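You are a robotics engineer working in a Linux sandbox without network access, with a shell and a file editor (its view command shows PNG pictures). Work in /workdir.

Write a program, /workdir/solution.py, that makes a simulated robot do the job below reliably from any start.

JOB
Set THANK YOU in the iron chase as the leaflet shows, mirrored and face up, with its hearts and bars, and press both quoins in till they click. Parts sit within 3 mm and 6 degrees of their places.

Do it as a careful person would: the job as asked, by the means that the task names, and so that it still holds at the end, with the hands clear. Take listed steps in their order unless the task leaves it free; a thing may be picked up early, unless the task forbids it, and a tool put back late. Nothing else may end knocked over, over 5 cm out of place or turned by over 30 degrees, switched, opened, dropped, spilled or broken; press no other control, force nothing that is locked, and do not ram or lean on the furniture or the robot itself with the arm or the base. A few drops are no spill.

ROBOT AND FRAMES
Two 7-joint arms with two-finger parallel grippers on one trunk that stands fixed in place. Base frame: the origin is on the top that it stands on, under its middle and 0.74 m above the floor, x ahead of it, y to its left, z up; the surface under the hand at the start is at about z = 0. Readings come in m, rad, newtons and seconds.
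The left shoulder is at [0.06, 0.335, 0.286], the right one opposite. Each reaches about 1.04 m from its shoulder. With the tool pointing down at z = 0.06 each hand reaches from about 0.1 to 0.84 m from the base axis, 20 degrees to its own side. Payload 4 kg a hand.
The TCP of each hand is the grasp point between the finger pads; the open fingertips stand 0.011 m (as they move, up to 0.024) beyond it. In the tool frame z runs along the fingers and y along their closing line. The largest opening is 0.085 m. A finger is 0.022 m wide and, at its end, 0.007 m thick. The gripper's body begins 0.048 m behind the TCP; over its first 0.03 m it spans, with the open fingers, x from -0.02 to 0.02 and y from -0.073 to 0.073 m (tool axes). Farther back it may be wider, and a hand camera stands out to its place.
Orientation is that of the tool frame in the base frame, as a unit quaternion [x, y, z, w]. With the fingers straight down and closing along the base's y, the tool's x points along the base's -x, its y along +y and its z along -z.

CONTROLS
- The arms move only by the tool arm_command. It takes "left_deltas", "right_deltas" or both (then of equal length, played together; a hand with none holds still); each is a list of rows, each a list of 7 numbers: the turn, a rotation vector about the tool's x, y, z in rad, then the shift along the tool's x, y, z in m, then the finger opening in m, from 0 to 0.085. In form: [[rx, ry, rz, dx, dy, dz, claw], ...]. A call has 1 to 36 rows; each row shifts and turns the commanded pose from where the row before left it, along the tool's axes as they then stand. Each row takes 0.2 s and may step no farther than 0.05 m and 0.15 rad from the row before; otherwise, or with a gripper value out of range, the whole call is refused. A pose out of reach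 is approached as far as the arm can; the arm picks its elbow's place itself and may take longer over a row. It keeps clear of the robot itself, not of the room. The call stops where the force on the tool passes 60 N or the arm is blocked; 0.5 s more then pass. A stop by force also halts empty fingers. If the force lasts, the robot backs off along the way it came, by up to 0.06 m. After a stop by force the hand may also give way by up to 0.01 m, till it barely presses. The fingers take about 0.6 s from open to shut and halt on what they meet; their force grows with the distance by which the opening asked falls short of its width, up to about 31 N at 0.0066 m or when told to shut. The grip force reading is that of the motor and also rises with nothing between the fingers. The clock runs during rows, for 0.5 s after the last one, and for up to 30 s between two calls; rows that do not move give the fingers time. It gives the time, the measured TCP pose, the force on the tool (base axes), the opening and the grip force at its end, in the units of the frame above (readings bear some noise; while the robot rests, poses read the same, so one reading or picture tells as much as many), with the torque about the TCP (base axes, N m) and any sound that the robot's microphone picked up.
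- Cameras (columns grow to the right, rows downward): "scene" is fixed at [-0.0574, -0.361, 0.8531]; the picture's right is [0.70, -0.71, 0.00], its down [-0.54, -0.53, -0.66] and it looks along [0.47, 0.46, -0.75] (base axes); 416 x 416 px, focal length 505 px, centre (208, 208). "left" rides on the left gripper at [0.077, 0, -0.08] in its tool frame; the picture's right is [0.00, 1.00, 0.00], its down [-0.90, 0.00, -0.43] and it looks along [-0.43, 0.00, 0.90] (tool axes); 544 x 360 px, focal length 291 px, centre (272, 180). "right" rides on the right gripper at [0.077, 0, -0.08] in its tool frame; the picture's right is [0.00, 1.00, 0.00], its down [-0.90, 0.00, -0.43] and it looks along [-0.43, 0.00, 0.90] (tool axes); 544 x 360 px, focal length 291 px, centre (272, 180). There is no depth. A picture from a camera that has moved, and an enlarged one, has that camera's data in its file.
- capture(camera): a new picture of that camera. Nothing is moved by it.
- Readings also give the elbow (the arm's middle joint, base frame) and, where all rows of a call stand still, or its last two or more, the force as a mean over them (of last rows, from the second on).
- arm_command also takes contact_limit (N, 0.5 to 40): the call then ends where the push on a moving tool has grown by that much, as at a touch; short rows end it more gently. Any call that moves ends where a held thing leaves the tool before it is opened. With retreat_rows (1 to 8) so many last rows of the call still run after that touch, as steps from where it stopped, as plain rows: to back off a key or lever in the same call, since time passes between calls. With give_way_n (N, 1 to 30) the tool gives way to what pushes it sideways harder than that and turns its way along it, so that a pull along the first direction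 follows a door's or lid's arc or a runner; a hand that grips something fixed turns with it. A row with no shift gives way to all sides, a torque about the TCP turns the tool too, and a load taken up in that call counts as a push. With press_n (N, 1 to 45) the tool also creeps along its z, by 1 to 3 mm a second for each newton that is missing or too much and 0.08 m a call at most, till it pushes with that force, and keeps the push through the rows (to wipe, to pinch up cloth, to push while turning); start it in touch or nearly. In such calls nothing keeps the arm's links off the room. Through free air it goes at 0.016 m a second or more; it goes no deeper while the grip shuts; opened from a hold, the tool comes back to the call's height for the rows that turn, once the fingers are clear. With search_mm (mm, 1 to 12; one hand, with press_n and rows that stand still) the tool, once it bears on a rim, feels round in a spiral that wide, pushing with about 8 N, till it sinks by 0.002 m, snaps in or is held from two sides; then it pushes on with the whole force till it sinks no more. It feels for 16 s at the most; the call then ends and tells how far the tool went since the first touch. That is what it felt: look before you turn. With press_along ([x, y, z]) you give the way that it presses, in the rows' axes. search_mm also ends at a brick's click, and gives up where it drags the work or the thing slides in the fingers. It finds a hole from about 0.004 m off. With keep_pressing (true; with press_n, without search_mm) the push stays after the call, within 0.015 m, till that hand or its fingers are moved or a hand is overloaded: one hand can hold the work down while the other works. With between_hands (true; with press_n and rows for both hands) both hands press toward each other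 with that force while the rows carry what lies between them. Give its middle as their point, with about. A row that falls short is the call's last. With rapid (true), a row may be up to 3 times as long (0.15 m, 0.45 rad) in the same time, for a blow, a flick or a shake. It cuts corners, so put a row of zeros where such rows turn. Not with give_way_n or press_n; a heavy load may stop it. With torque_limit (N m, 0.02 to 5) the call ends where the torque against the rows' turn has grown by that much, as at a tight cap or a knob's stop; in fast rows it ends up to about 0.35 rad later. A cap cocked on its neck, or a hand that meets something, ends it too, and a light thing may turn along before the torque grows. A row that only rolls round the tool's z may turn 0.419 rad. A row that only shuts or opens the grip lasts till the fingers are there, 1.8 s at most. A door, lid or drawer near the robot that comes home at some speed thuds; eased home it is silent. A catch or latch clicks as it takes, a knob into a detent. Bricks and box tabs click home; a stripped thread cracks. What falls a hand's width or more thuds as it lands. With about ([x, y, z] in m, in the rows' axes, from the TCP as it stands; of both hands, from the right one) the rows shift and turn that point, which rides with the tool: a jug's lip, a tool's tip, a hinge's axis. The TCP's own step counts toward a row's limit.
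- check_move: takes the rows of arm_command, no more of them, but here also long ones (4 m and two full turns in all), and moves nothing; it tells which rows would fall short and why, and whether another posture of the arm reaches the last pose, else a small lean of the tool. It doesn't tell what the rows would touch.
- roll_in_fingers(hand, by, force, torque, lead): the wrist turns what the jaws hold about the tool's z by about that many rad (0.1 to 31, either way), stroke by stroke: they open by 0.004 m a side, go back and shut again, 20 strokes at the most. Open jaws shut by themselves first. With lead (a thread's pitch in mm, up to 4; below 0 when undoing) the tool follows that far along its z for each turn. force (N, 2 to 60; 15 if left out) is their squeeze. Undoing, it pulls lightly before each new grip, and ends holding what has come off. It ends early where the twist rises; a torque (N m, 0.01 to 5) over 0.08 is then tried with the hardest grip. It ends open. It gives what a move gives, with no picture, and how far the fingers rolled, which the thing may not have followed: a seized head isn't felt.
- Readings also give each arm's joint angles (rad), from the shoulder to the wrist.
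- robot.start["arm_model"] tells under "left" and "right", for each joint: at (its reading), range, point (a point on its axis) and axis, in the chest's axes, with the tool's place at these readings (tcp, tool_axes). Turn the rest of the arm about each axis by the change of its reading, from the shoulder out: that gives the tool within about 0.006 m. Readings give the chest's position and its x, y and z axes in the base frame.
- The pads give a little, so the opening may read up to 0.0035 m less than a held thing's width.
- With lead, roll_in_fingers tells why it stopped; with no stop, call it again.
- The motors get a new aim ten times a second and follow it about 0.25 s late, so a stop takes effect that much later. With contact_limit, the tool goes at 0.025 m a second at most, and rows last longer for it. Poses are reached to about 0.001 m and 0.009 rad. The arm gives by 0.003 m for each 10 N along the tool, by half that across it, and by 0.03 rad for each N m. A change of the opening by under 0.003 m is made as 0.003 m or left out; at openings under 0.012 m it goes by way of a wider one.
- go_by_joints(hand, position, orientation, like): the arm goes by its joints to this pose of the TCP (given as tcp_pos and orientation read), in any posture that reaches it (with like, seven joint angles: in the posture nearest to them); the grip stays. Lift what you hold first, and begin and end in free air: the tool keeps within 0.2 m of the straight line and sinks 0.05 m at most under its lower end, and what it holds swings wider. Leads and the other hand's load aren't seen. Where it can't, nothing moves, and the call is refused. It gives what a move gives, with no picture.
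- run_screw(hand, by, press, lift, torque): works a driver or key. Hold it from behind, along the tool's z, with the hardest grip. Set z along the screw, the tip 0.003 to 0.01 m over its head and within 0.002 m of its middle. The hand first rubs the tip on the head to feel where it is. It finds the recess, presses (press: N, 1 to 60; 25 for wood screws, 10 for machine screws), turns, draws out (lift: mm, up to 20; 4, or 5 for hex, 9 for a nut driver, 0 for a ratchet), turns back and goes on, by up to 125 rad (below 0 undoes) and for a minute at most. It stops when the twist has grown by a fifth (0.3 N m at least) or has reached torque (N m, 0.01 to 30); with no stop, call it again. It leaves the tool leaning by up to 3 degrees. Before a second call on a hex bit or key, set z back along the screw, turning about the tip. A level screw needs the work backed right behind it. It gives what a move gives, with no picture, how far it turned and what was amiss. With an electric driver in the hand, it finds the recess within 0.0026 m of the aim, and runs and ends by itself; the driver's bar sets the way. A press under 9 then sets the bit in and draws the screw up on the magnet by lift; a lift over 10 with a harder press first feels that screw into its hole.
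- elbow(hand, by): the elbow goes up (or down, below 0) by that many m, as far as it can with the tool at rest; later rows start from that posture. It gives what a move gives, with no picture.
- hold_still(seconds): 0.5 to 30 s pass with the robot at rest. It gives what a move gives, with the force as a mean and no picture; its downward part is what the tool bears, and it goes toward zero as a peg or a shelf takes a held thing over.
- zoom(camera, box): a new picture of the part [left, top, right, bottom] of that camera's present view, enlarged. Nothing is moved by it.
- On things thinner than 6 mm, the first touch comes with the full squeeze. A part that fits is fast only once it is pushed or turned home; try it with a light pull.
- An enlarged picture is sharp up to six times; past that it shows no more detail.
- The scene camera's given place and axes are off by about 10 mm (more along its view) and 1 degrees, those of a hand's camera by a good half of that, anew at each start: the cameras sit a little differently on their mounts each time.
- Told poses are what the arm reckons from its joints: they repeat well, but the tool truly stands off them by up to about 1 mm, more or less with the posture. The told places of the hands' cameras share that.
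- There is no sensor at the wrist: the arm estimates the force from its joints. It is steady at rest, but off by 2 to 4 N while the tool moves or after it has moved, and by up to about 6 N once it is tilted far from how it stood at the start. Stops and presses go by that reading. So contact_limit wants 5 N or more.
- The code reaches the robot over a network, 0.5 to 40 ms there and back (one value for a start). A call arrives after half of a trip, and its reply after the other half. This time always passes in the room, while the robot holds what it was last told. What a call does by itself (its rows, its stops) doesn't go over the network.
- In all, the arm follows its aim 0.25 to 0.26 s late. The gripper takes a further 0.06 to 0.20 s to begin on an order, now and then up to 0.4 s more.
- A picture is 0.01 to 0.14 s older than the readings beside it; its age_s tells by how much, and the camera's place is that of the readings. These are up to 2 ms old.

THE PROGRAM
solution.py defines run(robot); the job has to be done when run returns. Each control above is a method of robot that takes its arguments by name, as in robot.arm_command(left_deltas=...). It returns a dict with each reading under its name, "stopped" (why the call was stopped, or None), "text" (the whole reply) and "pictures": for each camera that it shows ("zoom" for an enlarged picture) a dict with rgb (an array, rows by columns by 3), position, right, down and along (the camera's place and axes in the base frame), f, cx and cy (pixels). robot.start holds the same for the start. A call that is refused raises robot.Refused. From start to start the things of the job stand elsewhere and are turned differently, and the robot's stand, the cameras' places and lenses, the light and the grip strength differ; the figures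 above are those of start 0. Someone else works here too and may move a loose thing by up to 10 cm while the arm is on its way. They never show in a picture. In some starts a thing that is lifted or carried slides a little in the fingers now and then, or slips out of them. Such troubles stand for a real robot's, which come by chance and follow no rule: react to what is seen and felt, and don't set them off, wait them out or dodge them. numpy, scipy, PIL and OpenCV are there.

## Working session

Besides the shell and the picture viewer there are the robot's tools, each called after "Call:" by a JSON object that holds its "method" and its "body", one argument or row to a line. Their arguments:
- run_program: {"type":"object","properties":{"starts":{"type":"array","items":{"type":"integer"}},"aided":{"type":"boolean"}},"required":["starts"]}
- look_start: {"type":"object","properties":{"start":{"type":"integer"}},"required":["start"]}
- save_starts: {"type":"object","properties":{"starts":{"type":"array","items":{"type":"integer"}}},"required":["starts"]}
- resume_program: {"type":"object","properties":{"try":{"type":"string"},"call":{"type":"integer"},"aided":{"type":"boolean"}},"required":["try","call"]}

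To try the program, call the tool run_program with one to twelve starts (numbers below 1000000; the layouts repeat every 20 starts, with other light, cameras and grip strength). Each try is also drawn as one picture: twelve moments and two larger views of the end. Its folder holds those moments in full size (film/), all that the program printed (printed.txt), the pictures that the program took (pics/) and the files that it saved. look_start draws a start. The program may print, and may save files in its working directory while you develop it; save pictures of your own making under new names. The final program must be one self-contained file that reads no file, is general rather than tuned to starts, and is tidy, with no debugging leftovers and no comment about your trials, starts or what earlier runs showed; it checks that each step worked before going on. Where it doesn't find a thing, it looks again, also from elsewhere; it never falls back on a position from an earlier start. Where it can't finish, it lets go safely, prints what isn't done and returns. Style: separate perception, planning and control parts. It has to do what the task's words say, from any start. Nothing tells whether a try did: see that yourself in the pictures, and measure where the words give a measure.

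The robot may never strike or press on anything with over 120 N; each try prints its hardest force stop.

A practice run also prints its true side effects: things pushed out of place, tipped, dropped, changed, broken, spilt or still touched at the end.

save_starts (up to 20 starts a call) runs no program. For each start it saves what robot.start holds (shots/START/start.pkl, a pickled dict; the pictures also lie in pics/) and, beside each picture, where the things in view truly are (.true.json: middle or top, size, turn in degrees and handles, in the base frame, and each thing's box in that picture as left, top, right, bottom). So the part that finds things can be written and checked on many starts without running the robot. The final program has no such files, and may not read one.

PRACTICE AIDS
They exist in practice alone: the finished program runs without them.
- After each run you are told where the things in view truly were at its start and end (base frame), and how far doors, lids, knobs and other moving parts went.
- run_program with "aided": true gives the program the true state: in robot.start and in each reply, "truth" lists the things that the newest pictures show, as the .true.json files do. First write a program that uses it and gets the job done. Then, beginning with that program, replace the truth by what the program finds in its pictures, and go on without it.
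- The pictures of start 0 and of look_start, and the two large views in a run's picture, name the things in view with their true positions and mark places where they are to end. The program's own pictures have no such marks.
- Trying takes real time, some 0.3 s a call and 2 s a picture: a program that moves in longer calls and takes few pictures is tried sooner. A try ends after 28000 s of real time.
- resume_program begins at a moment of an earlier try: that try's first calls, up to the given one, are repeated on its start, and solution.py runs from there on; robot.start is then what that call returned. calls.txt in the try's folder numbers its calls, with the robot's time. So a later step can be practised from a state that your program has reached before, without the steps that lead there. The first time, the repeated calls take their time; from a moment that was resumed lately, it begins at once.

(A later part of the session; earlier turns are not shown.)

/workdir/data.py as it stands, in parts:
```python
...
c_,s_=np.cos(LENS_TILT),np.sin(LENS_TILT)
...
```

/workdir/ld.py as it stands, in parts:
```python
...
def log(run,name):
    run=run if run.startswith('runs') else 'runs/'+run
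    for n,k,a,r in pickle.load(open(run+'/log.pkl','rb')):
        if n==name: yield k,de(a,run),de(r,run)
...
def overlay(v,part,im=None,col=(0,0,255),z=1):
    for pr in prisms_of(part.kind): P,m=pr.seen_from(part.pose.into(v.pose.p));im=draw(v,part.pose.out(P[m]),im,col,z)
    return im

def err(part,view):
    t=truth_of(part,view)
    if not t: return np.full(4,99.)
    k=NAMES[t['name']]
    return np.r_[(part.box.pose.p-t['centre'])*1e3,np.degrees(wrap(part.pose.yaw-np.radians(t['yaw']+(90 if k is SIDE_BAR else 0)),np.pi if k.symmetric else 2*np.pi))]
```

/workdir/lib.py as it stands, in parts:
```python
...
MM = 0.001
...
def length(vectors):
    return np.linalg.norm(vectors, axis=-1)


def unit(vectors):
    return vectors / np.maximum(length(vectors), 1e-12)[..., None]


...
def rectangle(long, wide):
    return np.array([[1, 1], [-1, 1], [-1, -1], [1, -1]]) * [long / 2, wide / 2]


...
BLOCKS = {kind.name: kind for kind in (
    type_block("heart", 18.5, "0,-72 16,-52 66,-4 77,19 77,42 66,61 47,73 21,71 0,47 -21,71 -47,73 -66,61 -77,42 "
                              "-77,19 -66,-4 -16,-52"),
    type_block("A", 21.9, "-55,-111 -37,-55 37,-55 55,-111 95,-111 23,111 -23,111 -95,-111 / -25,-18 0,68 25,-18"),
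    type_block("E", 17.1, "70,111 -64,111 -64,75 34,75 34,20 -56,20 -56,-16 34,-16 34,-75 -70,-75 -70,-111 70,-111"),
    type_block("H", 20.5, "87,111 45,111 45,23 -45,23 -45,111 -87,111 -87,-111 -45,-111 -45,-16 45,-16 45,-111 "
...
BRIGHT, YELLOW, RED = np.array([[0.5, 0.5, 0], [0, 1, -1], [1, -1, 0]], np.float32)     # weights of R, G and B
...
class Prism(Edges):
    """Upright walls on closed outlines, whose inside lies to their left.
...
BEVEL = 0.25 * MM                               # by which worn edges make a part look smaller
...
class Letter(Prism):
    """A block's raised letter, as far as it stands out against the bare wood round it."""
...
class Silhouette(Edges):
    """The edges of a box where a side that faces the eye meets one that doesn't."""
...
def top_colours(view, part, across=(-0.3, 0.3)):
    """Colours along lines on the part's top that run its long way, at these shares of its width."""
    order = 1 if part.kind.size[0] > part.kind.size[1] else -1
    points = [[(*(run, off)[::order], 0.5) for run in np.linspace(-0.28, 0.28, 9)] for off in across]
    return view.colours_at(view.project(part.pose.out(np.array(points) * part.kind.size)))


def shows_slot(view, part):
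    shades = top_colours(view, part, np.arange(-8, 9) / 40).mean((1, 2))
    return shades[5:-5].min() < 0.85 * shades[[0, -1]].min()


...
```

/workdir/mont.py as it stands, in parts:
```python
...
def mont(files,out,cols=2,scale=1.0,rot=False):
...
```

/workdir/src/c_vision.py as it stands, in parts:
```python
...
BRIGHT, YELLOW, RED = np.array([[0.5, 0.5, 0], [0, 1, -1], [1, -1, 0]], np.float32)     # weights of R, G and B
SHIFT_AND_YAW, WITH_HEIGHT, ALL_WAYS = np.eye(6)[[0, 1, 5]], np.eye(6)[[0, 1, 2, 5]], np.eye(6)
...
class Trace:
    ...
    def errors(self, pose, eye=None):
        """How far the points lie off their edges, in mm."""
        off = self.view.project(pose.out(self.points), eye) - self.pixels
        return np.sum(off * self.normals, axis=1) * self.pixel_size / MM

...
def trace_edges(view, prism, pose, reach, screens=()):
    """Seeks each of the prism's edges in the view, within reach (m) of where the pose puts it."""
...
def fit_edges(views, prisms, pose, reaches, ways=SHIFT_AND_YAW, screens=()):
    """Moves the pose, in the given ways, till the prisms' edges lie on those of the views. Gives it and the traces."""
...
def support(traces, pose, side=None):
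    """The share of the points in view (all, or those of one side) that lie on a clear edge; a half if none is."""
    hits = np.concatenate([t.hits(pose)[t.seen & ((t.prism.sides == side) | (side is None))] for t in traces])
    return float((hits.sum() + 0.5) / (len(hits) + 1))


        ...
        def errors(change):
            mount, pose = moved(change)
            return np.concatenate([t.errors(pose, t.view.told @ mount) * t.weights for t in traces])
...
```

```bash
cd /workdir && sed -n '/^\[117/,/^\[237/p' runs/019_start0/printed.txt | grep -v -e stock -e chase | cut -c1-130; echo; sed -n '/^\[269/,/^\[279/p;/^\[568/,/^\[606/p' runs/019_start0/printed.txt | grep -v -e stock -e chase | cut -c1-130; sed -n '/^\[599/,/^\[617/p' runs/019_start3/printed.txt | cut -c1-130
```

```text
[118 98s]   plan left final c0.7 lean 10 q [-0.7  0.2  1.   2.1 -0.4  1.3  2.9]
[123 107s]   locate K 0.86 [455.  74.  11.] err [-0.2 -0.6 -0.3] -0.1 tilt 0
[124 107s]   plan left final c0.7 lean 10 q [ 0.9  0.6  0.5  1.9 -0.6  0.6  0.6]
[127 112s]     feel 0.0 [ 0.9  1.3 -1.6] F [ 1.1 -0.5  0.5]
[131 117s]   held 0.92 moved [ 0.1 -1.7  0.7] 0.1 err [-0.4 -0.7 -0.3] 0.1 tilt 0
[133 121s]     feel 3.2 [1.4 1.3 2.5] F [ 0.1 -0.5  2.2]
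[138 128s]     feel 0.0 [ 0.4 -0.1  0.2] F [ 0.8 -1.2  0.4]
[139 130s]     feel 3.2 [-3.1 -0.1  0.8] F [ 1.1 -0.4  0.1]
[143 135s]     feel 0.0 [ 0.4  0.3 -0.3] F [-0.6 -1.2  1. ]
[144 137s]     feel 0.0 [ 0.2 -1.1  0.4] F [-0.4 -3.7  1.5]
[149 140s] FILLED K
[150 140s]   plan left final c0.9 lean 10 q [ 0.8  0.3  0.2  2.  -0.3  0.8  1.1]
[155 146s]   locate N 0.97 [318. 433.  11.] err [ 0.3 -0.3 -0.3] 0.5 tilt 0
[156 146s]   plan left final c0.9 lean 10 q [ 0.2  0.4  0.6  2.3 -0.1  0.5  1.4]
[159 152s]     feel 0.0 [ 0.1 -0.3 -0.6] F [ 0.4 -0.9  0.7]
[163 159s]   held 0.94 moved [ 0.1  0.1 -0.2] 0.2 err [-0.1 -0.7  0.2] 0.2 tilt 0
[165 162s]     feel 3.0 [ 0.6 -0.8  2.8] F [0.7 0.2 2.3]
[170 170s]     feel 0.0 [ 0.3 -0.5  0.2] F [ 0.2 -0.4  0.2]
[171 172s]     feel 2.8 [-2.8 -0.1  0.2] F [-0.7 -2.9  0.8]
[175 177s]     feel 0.0 [-0.6  0.3 -0.3] F [ 0.9 -0.2  1. ]
[176 178s]     feel 0.0 [-0.1 -1.   0.1] F [ 2.4 -3.3  0.7]
[181 182s] FILLED N
[182 182s]   plan left final c1.0 lean 0 q [ 0.8  0.3  0.2  2.  -0.3  0.8  1.1]
[187 190s]   locate A 0.97 [446. -38.  11.] err [-0.2 -1.3 -0.3] 0.2 tilt 0
[188 190s]   plan left final c1.0 lean 0 q [ 1.2  0.9  0.8  1.5 -0.7  1.  -1.1]
[193 198s]     feel 10.7 [ 0.3 -0.1 10.7] F [ 1.2 -1.9  3.9]
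A: the fingers met something on their way down
[195 199s]   plan left final c1.0 lean 0 q [ 1.2  0.9  0.7  1.5 -0.6  1.  -1.1]
[199 202s]   locate heart 0.31 [452. -49.   8.] TRULY A err [-12.1  13.5  -2.9] 46.0 tilt 0
A: it is not where it was
[206 209s]   plan left final c0.4 lean 0 q [ 0.4  0.6 -0.2  1.8 -0.5  0.6  1.5]
[211 217s]   locate A 0.96 [464. -63.  11.] err [-0.4 -1.4 -0.3] 0.3 tilt 0
[212 217s]   plan left final c0.3 lean 0 q [ 1.2  0.9  0.8  1.4 -0.6  1.1 -1.2]
[215 222s]     feel 0.0 [-0.9 -0.2 -1.7] F [ 2.1 -0.6 -0.9]
[219 230s]   held 0.89 moved [ 3.1 -0.7 -0. ] 0.8 err [-0.6 -1.4 -0.4] -0.7 tilt 1
[221 233s]     feel 3.4 [-1.  -0.9  3.1] F [ 0.8 -1.5  1.4]
[226 241s]     feel 0.0 [ 0.1 -0.5  0. ] F [ 0.7 -0.9  1.9]
[227 243s]     feel 3.4 [-3.3 -0.4  0.6] F [ 0.  -0.8  1.2]
[231 248s]     feel 0.0 [ 0.6  0.3 -0.5] F [ 0.8 -1.1  0.1]
[232 250s]     feel 0.0 [ 0.5 -1.   0.1] F [-0.4 -3.2  1.1]

[269 294s] FILLED H
[271 300s]   plan right final c1.0 lean 0 q [ 0.2  0.2  0.6  1.6 -0.1  1.4  2. ]
T: the right arm did not arrive (out of reach)
[275 307s]   plan right final c0.4 lean 0 q [ 1.   0.9  0.1  1.1 -0.1  1.2  1.7]
[279 309s]   locate T 0.97 [469. 215.  11.] err [-1.  -0.2 -0.3] 0.1 tilt 0
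[568 693s]   locate brass quoin 0.89 [ 308. -194.   15.] err [ 0.2 -0.7  0. ] 0.3 tilt 0
[569 693s]   plan left final c0.1 lean 0 q [ 1.   0.9 -0.3  1.3  0.3  1.   0.7]
[572 698s]     feel 0.0 [-0.  -0.6 -0.5] F [ 1.2 -0.5  0.7]
[576 704s]   held 0.77 moved [ 1.2 -0.1 -3.3] 14.5 err [-2.7  0.3  4. ] -0.7 tilt 0
[579 708s]     feel 12.0 [-1.2 -0.7 11.9] F [ 0.9 -1.7 -0.7]
[582 711s]     feel 12.1 [ 0.3 -0.2 12.1] F [-0.2 -2.3  0.1]
[585 714s]     feel 12.5 [-1.8 -0.1 12.3] F [-1.4 -1.8  0.1]
[588 718s]     feel 12.3 [ 1.7  0.2 12.1] F [-2.  -2.9 -0.2]
[591 721s]     feel 12.6 [-3.6 -0.3 12. ] F [ 0.9 -2.3 -1. ]
brass quoin: it met something on its way down
[600 729s] FILLED brass quoin
[601 729s]   plan left final c0.5 lean 0 q [ 0.3  0.4 -0.4  1.9 -0.   0.7  0.8]
[606 736s]   locate steel quoin 0.36 [ 163. -250.   10.] err [ 0.6 -1.8 -0. ] 0.2 tilt 0
[599 760s]   locate side bar 0.87 [ 412. -289.   12.] err [-1.9 -1.2 -0.6] -0.4 tilt 0
[600 760s]   plan right final c0.7 lean 0 q [ 0.3  0.5  0.3  2.1 -0.3  0.5 -0.1]
[603 765s]     feel 0.0 [-0.8 -0.2  0.5] F [0.7 0.4 1.4]
[607 772s]   held 0.97 moved [ 1.3  0.2 -5.9] 17.1 err [-1.   0.3  6.2] -0.1 tilt 0
[610 776s]     feel 11.2 [-0.6  0.3 11.2] F [0.6 0.  0.8]
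side bar: it met something on its way down
[612 778s]   plan right final c2.6 lean 10 q [ 0.1  0.6 -0.5  2.2  0.1  0.3  1. ]
[617 785s]   locate side bar 0.35 [278.  17.  -1.] NOTHING THERE
```

```bash
cd /workdir && grep -rh -o "[^;.]*commanded pose[^;.]*" runs/*/printed.txt | sort | uniq -c | sort -rn | head -5; grep -rh -i "short" runs/0[01]*/printed.txt | grep -v quoin | cut -c1-260 | sort | uniq | head -8; cat > s9.py <<'E'
from ld import *
ims=[]
for run,name,ks in (('019_start0','locate',(606,343,407)),('019_start3','locate',(324,356)),('019_start3','see_held',(332,607)),('019_start0','see_held',(576,)),('019_start0','see_in_chase',(600,))):
  for k,a,r in log(run,name):
    if k not in ks: continue
    v=a[1][-1] if name=='locate' else a[1];im=None
    for p in (r if isinstance(r,list) else [r]): im=overlay(v,p,im)
    ims.append(im)
mont(ims,'v/m.png',3,.9)
E
python3 s9.py
```

```text
     19  the commanded pose now lies on the row's line, as far along as the tool got
      9  the commanded pose now lies on the row's line, as far along as the tool got []
      1  the commanded pose is now the measured one)
      1  the commanded pose is now the measured one [ 0
      1  the commanded pose is now the
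-0.008 0.121 left 171 left hand would fall short: row 3 (row 3: joint 4, 7 at its end (1 is at the shoulder); short by 0.02 m and 0.0 rad; no clear posture reaches the last pose from here; it does with the tool turned by [0.262, -0.035, 0.0] rad about the base
-0.008 0.121 left 261 left hand would fall short: row 3 (row 3: joint 4, 7 at its end (1 is at the shoulder); short by 0.045 m and 0.0 rad; no clear posture reaches the last pose from here; it does with the tool turned by [0.209, 0.157, 0.0] rad about the base
-0.008 0.121 left 351 left hand would fall short: row 3 (row 3: joint 4 at its end (1 is at the shoulder); short by 0.062 m and 0.0 rad; no clear posture reaches the last pose from here; it does with the tool turned by [0.209, 0.157, 0.0] rad about the base ax
-0.008 0.121 left 81 left hand would fall short: row 3 (row 3: joint 4 at its end (1 is at the shoulder); short by 0.012 m and 0.0 rad; no clear posture reaches the last pose from here; it does with the tool turned by [-0.035, -0.262, 0.0] rad about the base a
-0.008 0.121 right 81 right hand would fall short: row 2, 3 (row 2: the arm would meet the robot's body; short by 0.01 m and 0.0 rad; another posture of the arm reaches the last pose)
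0.018 -0.16 left 305 left hand would fall short: row 2, 3 (row 2: the arm would meet the robot's body; short by 0.105 m and 0.0 rad; another posture of the arm reaches the last pose)
0.018 -0.16 right 125 right hand would fall short: row 2, 3 (row 2: joint 4 at its end (1 is at the shoulder); short by 0.103 m and 0.0 rad; no clear posture reaches the last pose from here; it does with the tool turned by [-0.209, -0.157, 0.0] rad about the b
0.018 -0.16 right 215 right hand would fall short: row 2, 3 (row 2: joint 4 at its end (1 is at the shoulder); short by 0.103 m and 0.0 rad; no clear posture reaches the last pose from here; it does with the tool turned by [-0.209, -0.157, 0.0] rad about the b
```

View /workdir/v/m.png

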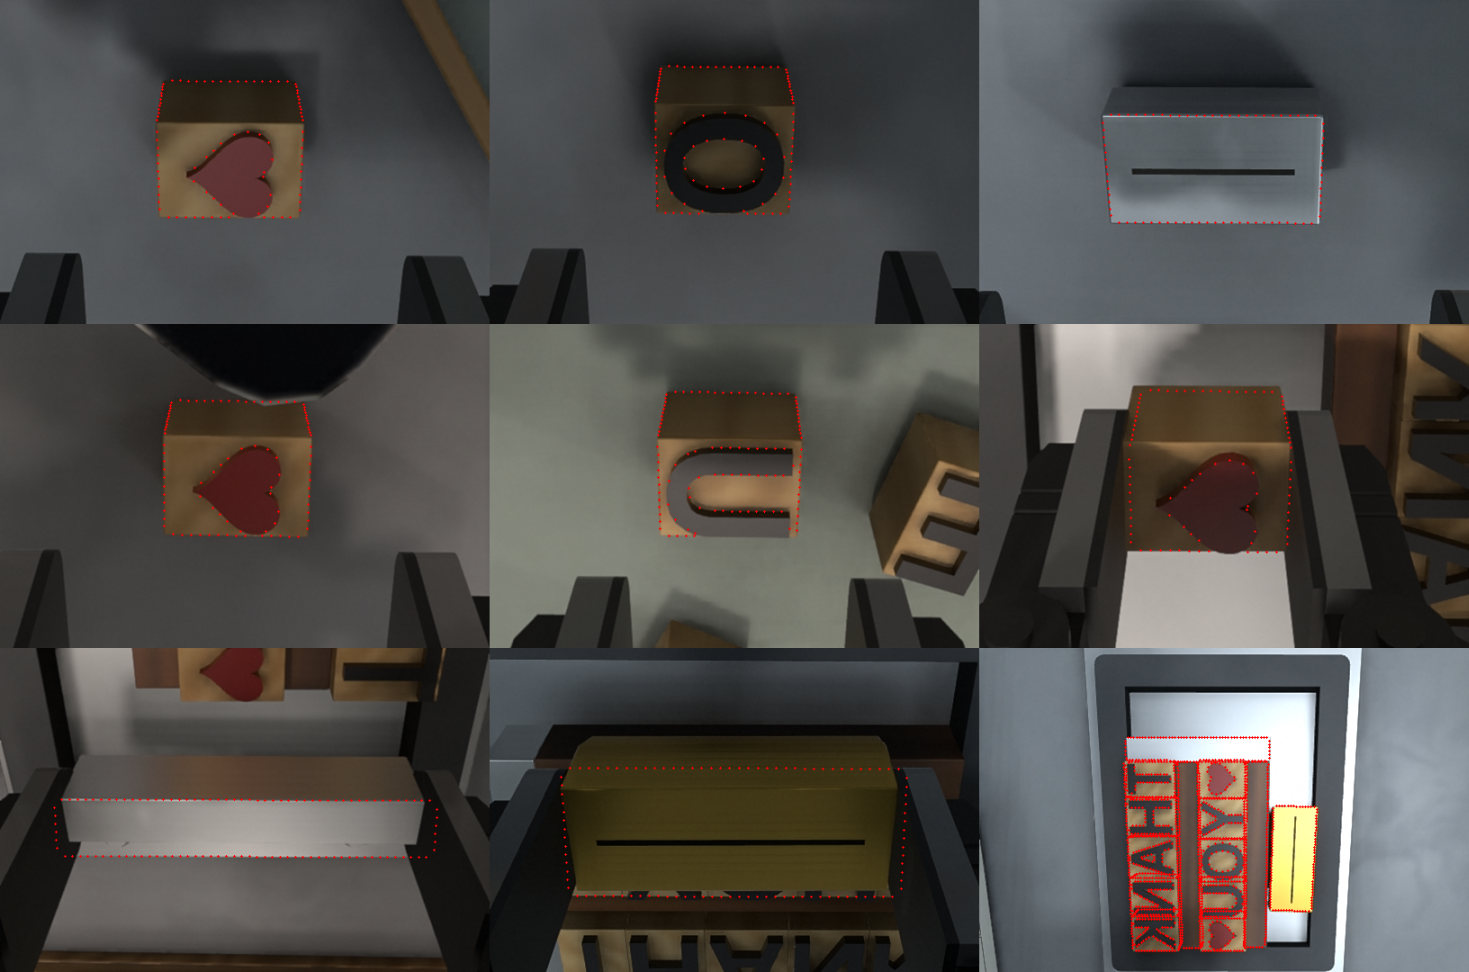

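```bash
cd /workdir && cat > refine.py <<'E'
from ld import *
import sys,lib
L={}
for run in sys.argv[1:]:
  for name in ('locate','examine'):
    for k,a,r in log(run,name):
        if r.kind.face and r.sure>.6: L.setdefault(r.kind.name,[]).extend((r.pose,v) for v in (a[1] if name=='locate' else [a[1]]))
for name,obs in L.items():
    kind=BLOCKS[name];face=[o.copy() for o in kind.face]
    for it in range(4):
        k=replace(kind,face=tuple(face));l=Letter(k);P=(Silhouette(k.size-BEVEL,-YELLOW,l),l)
        n=sum(map(len,face));R=[[] for _ in range(n)];S=[]
        for pose,v in obs:
            pose,_=fit_edges([v],P,pose,(1.5,.8),WITH_HEIGHT)
            p2,tr=fit_edges([v],P[:1],pose,(.8,))
            t=trace_edges(v,l,p2,1.0*MM);e=t.errors(p2);S.append(support([trace_edges(v,l,pose,.8*MM)],pose))
            for s,x,w in zip(l.sides,e,t.weights):
                if w>.5: R[s].append(-x)
        r=np.array([np.median(x) if len(x)>2 else 0 for x in R])
        if it in(0,3): print(name,len(obs),'support %.2f'%np.mean(S),'rms %.2f'%np.sqrt(np.mean(r**2)),r.round(1) if it==0 else '')
        i=0
        for o in face:
            d=unit(np.roll(o,-1,0)-o);N=np.c_[d[:,1],-d[:,0]];rr=r[i:i+len(o)]*MM;i+=len(o)
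            for j in range(len(o)):
                A=np.array([N[j-1],N[j]]);o[j]+=.8*np.linalg.solve(A.T@A+.15*np.eye(2),A.T@[rr[j-1],rr[j]])
    print('   ',' / '.join(' '.join('%d,%d'%tuple(np.round(p*1e4)) for p in o) for o in face))
E
python3 refine.py 019_start0 019_start3 018_start6 018_start0
```

```text
K 12 support 0.88 rms 0.10 [-0.1  0.1 -0.  -0.1  0.  -0.   0.  -0.2 -0.1  0.  -0.1 -0.1]
K 12 support 0.89 rms 0.02 
    -40,-110 23,-7 45,-29 45,-110 83,-110 83,110 45,110 45,13 -37,110 -76,110 -1,17 -82,-110
N 17 support 0.92 rms 0.09 [-0.1 -0.1 -0.1  0.  -0.1 -0.1  0.  -0.1  0.  -0.1]
N 17 support 0.93 rms 0.01 
    -38,-110 51,53 51,-109 90,-109 90,110 39,109 -50,-53 -50,109 -90,109 -90,-110
A 16 support 0.89 rms 0.13 [ 0.  -0.2  0.  -0.2 -0.  -0.2  0.  -0.2 -0.2 -0.1 -0.2]
A 16 support 0.90 rms 0.01 
    -55,-109 -37,-53 36,-53 54,-109 94,-109 23,109 -24,109 -95,-109 / -28,-20 0,72 27,-20
H 9 support 0.91 rms 0.10 [-0.1  0.1 -0.1  0.1 -0.2 -0.  -0.1  0.1 -0.   0.  -0.1  0. ]
H 9 support 0.91 rms 0.01 
    87,110 44,110 44,22 -44,22 -44,109 -87,109 -87,-110 -44,-110 -44,-16 44,-16 44,-110 87,-110
T 9 support 0.90 rms 0.15 [ 0.  -0.2 -0.1 -0.1 -0.3 -0.2 -0.  -0.2]
T 9 support 0.92 rms 0.01 
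    18,-109 18,75 74,75 74,110 -72,110 -72,75 -18,75 -18,-109
heart 22 support 0.81 rms 0.19 [-0.2 -0.3 -0.2 -0.1  0.1  0.3  0.2  0.1  0.2  0.2  0.2  0.1 -0.  -0.2 -0.3 -0.2]
heart 22 support 0.88 rms 0.01 
    0,-69 14,-50 64,-2 76,21 77,44 67,63 48,75 21,73 1,50 -20,73 -47,75 -67,62 -77,44 -77,21 -65,-1 -15,-50
U 8 support 0.85 rms 0.18 [ 0.1  0.3  0.1 -0.2 -0.1  0.1  0.  -0.4 -0.2 -0.1  0.  -0.1  0.1  0.1  0.2  0. ]
U 8 support 0.87 rms 0.02 
    1,-112 37,-105 65,-89 84,-50 82,110 43,110 43,-40 29,-70 1,-78 -31,-68 -44,-41 -44,110 -86,110 -86,-47 -65,-87 -36,-104
O 11 support 0.88 rms 0.13 [-0.  -0.1 -0.2 -0.2 -0.2 -0.2 -0.  -0.1 -0.2 -0.1 -0.  -0.2 -0.2 -0.2 -0.2 -0.  -0.  -0.1 -0.1  0.1 -0.1 -0.1 -0.  -0.1 -0.   0.   0.1 -0.1 -0.1  0.   0.  -0. ]
O 11 support 0.93 rms 0.02 
    96,21 87,58 68,85 40,104 1,110 -41,103 -68,85 -87,57 -95,22 -95,-21 -86,-58 -68,-86 -42,-104 1,-111 41,-104 69,-86 87,-58 96,-21 / 57,-17 49,-44 30,-69 1,-78 -32,-68 -49,-46 -56,-17 -56,16 -48,46 -32,68 1,78 31,69 49,45 56,16
Y 8 support 0.93 rms 0.11 [ 0.1 -0.2 -0.2  0.  -0.1 -0.  -0.  -0.1  0. ]
Y 8 support 0.94 rms 0.01 
    21,-19 92,109 50,109 1,17 -47,110 -91,110 -21,-19 -21,-110 21,-110
E 4 support 0.92 rms 0.11 [-0.1 -0.1 -0.1 -0.  -0.1  0.  -0.1 -0.   0.  -0.3 -0.2  0. ]
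E 4 support 0.95 rms 0.01 
    70,110 -63,110 -63,76 34,76 34,19 -56,19 -56,-15 35,-15 35,-75 -66,-75 -66,-109 70,-109
S 5 support 0.89 rms 0.16 [-0.1 -0.  -0.3  0.1 -0.3 -0.5 -0.3 -0.1 -0.  -0.1 -0.   0.   0.  -0.1 -0.1  0.1 -0.  -0.1  0.2  0.  -0.  -0.1 -0.   0.  -0.1 -0.3 -0.2  0.1 -0.1 -0.1 -0.1 -0.2 -0.2 -0.1]
S 5 support 0.91 rms 0.04 
    42,-102 62,-83 72,-55 38,-48 28,-71 1,-81 -25,-77 -38,-64 -38,-41 -25,-22 36,-4 51,7 63,26 63,57 56,83 38,102 -5,111 -38,103 -58,90 -69,57 -36,51 -21,76 8,79 29,67 31,41 14,26 -32,11 -61,-4 -71,-26 -71,-57 -61,-85 -47,-99 -21,-109 16,-110
R 4 support 0.93 rms 0.10 [-0.1 -0.1 -0.3 -0.2 -0.  -0.  -0.  -0.1 -0.  -0.  -0.1 -0.1 -0.1 -0.1  0.  -0.   0.  -0.1 -0.2 -0.  -0.1  0. ]
R 4 support 0.95 rms 0.01 
    -39,-110 2,-25 45,-26 45,-110 80,-110 80,110 -25,109 -48,99 -63,83 -71,55 -69,24 -60,2 -33,-20 -78,-110 / -34,31 -35,51 -27,68 -7,75 45,76 45,11 -11,10 -24,16
```

```bash
cd /workdir && cat > s10.py <<'E'
from ld import *
import lib
for run in ('019_start0','019_start3','018_start6'):
  for name in ('locate','see_held','examine'):
    for k,a,r in log(run,name):
        if r.kind.material not in('steel','brass'): continue
        v=a[1][-1] if name=='locate' else a[1]
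        p=a[0] if name=='see_held' else r
        if length(err(p,v)[:2])>8 and r.sure<.55: continue
        out=[]
        for tone in (-BRIGHT,None):
            P=(Prism([rectangle(*p.kind.size[:2])],p.kind.size[2]/2,tone),)
            pose,tr=fit_edges([v],P,p.pose,(2.5,1.5,.8));out+=[np.array([support(tr,pose,s) for s in range(4)]),(pose.p-p.pose.p)[:2]*1e3]
        col=top_colours(v,p);m=col.mean(-1)+15
        print(run[4:],name,k,p.kind.name,'T' if length(err(p,v)[:2])<8 else 'F',*out,'y %.2f r %.2f'%((col@YELLOW/m).mean(),(col@RED/m).mean()),p.kind.slotted and shows_slot(v,p))
E
python3 s10.py | head -50
```

```text
start0 locate 536 side bar T [0.85 0.97 0.91 0.9 ] [-0.01  0.  ] [0.88 0.98 0.91 0.92] [0.03 0.02] y -0.01 r -0.02 False
start0 locate 568 brass quoin T [0.99 0.76 0.98 0.84] [ 0.   -0.01] [0.95 0.96 0.92 0.92] [0.16 0.03] y 0.54 r 0.23 True
start0 locate 606 steel quoin T [0.95 0.98 0.95 0.98] [-0.03 -0.03] [0.85 0.98 0.96 0.98] [-0.06 -0.01] y 0.01 r -0.00 True
start0 see_held 544 side bar T [0.5  0.96 0.5  0.62] [ 0.22 -1.04] [0.5  0.94 0.5  0.89] [ 0.27 -1.  ] y -0.00 r -0.02 False
start0 see_held 576 brass quoin T [0.74 0.5  0.55 0.86] [ 1.14 -1.21] [0.86 0.5  0.65 0.87] [ 1.1  -1.14] y 0.54 r 0.22 True
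start0 examine 60 steel quoin T [0.92 0.98 0.89 0.98] [ 0.01 -0.02] [0.92 0.98 0.89 0.98] [ 0.01 -0.02] y 0.00 r -0.00 True
start0 examine 61 brass quoin T [0.91 0.9  0.49 0.91] [-0.06 -0.1 ] [0.78 0.26 0.57 0.93] [-0.02  0.06] y 0.55 r 0.23 True
start0 examine 74 side bar T [0.91 0.97 0.91 0.97] [ 0. -0.] [0.91 0.98 0.91 0.97] [-0. -0.] y 0.01 r 0.01 False
start0 examine 597 brass quoin T [0.97 0.92 0.96 0.93] [-0. -0.] [0.97 0.78 0.97 0.75] [-0.   -0.21] y 0.55 r 0.22 True
start0 examine 704 side bar F [0.27 0.96 0.92 0.25] [0.04 0.25] [0.32 0.81 0.91 0.4 ] [0.45 1.21] y 0.12 r -0.02 False
start3 locate 599 side bar T [0.86 0.9  0.87 0.87] [-0.01  0.  ] [0.87 0.9  0.87 0.87] [-0.01  0.  ] y -0.00 r -0.01 False
start3 see_held 607 side bar T [0.5  0.98 0.5  0.25] [ 0.02 -0.12] [0.5  0.99 0.5  0.58] [ 0.01 -0.11] y 0.00 r -0.01 False
start3 examine 60 steel quoin T [0.86 0.94 0.85 0.93] [-0.01 -0.01] [0.86 0.94 0.85 0.93] [-0.01 -0.01] y 0.00 r -0.00 True
start3 examine 60 brass quoin T [0.95 0.47 0.95 0.81] [ 0.07 -0.09] [0.95 0.35 0.95 0.89] [ 0.12 -0.16] y 0.58 r 0.24 True
start3 examine 69 side bar T [0.84 0.98 0.84 0.98] [-0. -0.] [0.85 0.98 0.84 0.98] [-0. -0.] y -0.03 r -0.03 False
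start3 examine 91 side bar F [0.89 0.98 0.46 0.4 ] [ 0.02 -0.07] [0.93 0.98 0.51 0.5 ] [0.03 1.8 ] y -0.01 r -0.01 False
start3 examine 98 side bar F [0.49 0.42 0.75 0.96] [0.12 0.03] [0.57 0.52 0.81 0.96] [0.53 2.3 ] y -0.00 r -0.01 False
start3 examine 122 side bar F [0.2  0.85 0.93 0.32] [-0.02 -0.17] [0.42 0.9  0.93 0.39] [-0.03 -0.21] y -0.01 r -0.01 False
start3 examine 453 side bar F [0.57 0.99 0.36 0.35] [0.3  0.05] [0.52 0.99 0.47 0.38] [0.37 0.06] y 0.00 r -0.01 False
start3 examine 457 side bar F [0.93 0.28 0.39 0.94] [-0.09  0.01] [0.93 0.55 0.57 0.95] [-0.09  0.61] y -0.00 r -0.00 False
start3 examine 471 side bar F [0.89 0.55 0.36 0.35] [-0.05  0.36] [0.88 0.61 0.38 0.51] [0.07 0.36] y 0.03 r -0.04 False
start3 examine 478 side bar F [0.89 0.54 0.76 0.26] [-0.05  0.06] [0.91 0.67 0.6  0.43] [0.01 0.1 ] y 0.04 r -0.04 False
start6 examine 54 brass quoin T [0.98 0.88 0.98 0.88] [-0.  0.] [0.98 0.88 0.98 0.87] [-0.  0.] y 0.56 r 0.23 True
start6 examine 55 steel quoin T [0.66 0.91 0.59 0.91] [ 0. -0.] [0.66 0.91 0.59 0.91] [-0. -0.] y -0.01 r 0.01 True
start6 examine 60 steel quoin T [0.75 0.9  0.59 0.91] [-0.  0.] [0.74 0.9  0.6  0.91] [-0.01  0.01] y -0.00 r 0.01 True
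start6 examine 66 side bar T [0.91 0.95 0.91 0.96] [ 0. -0.] [0.91 0.95 0.91 0.96] [ 0. -0.] y -0.00 r 0.01 False
start6 examine 84 steel quoin T [0.83 0.97 0.82 0.98] [ 0. -0.] [0.82 0.97 0.82 0.98] [0. 0.] y -0.00 r -0.00 True
```

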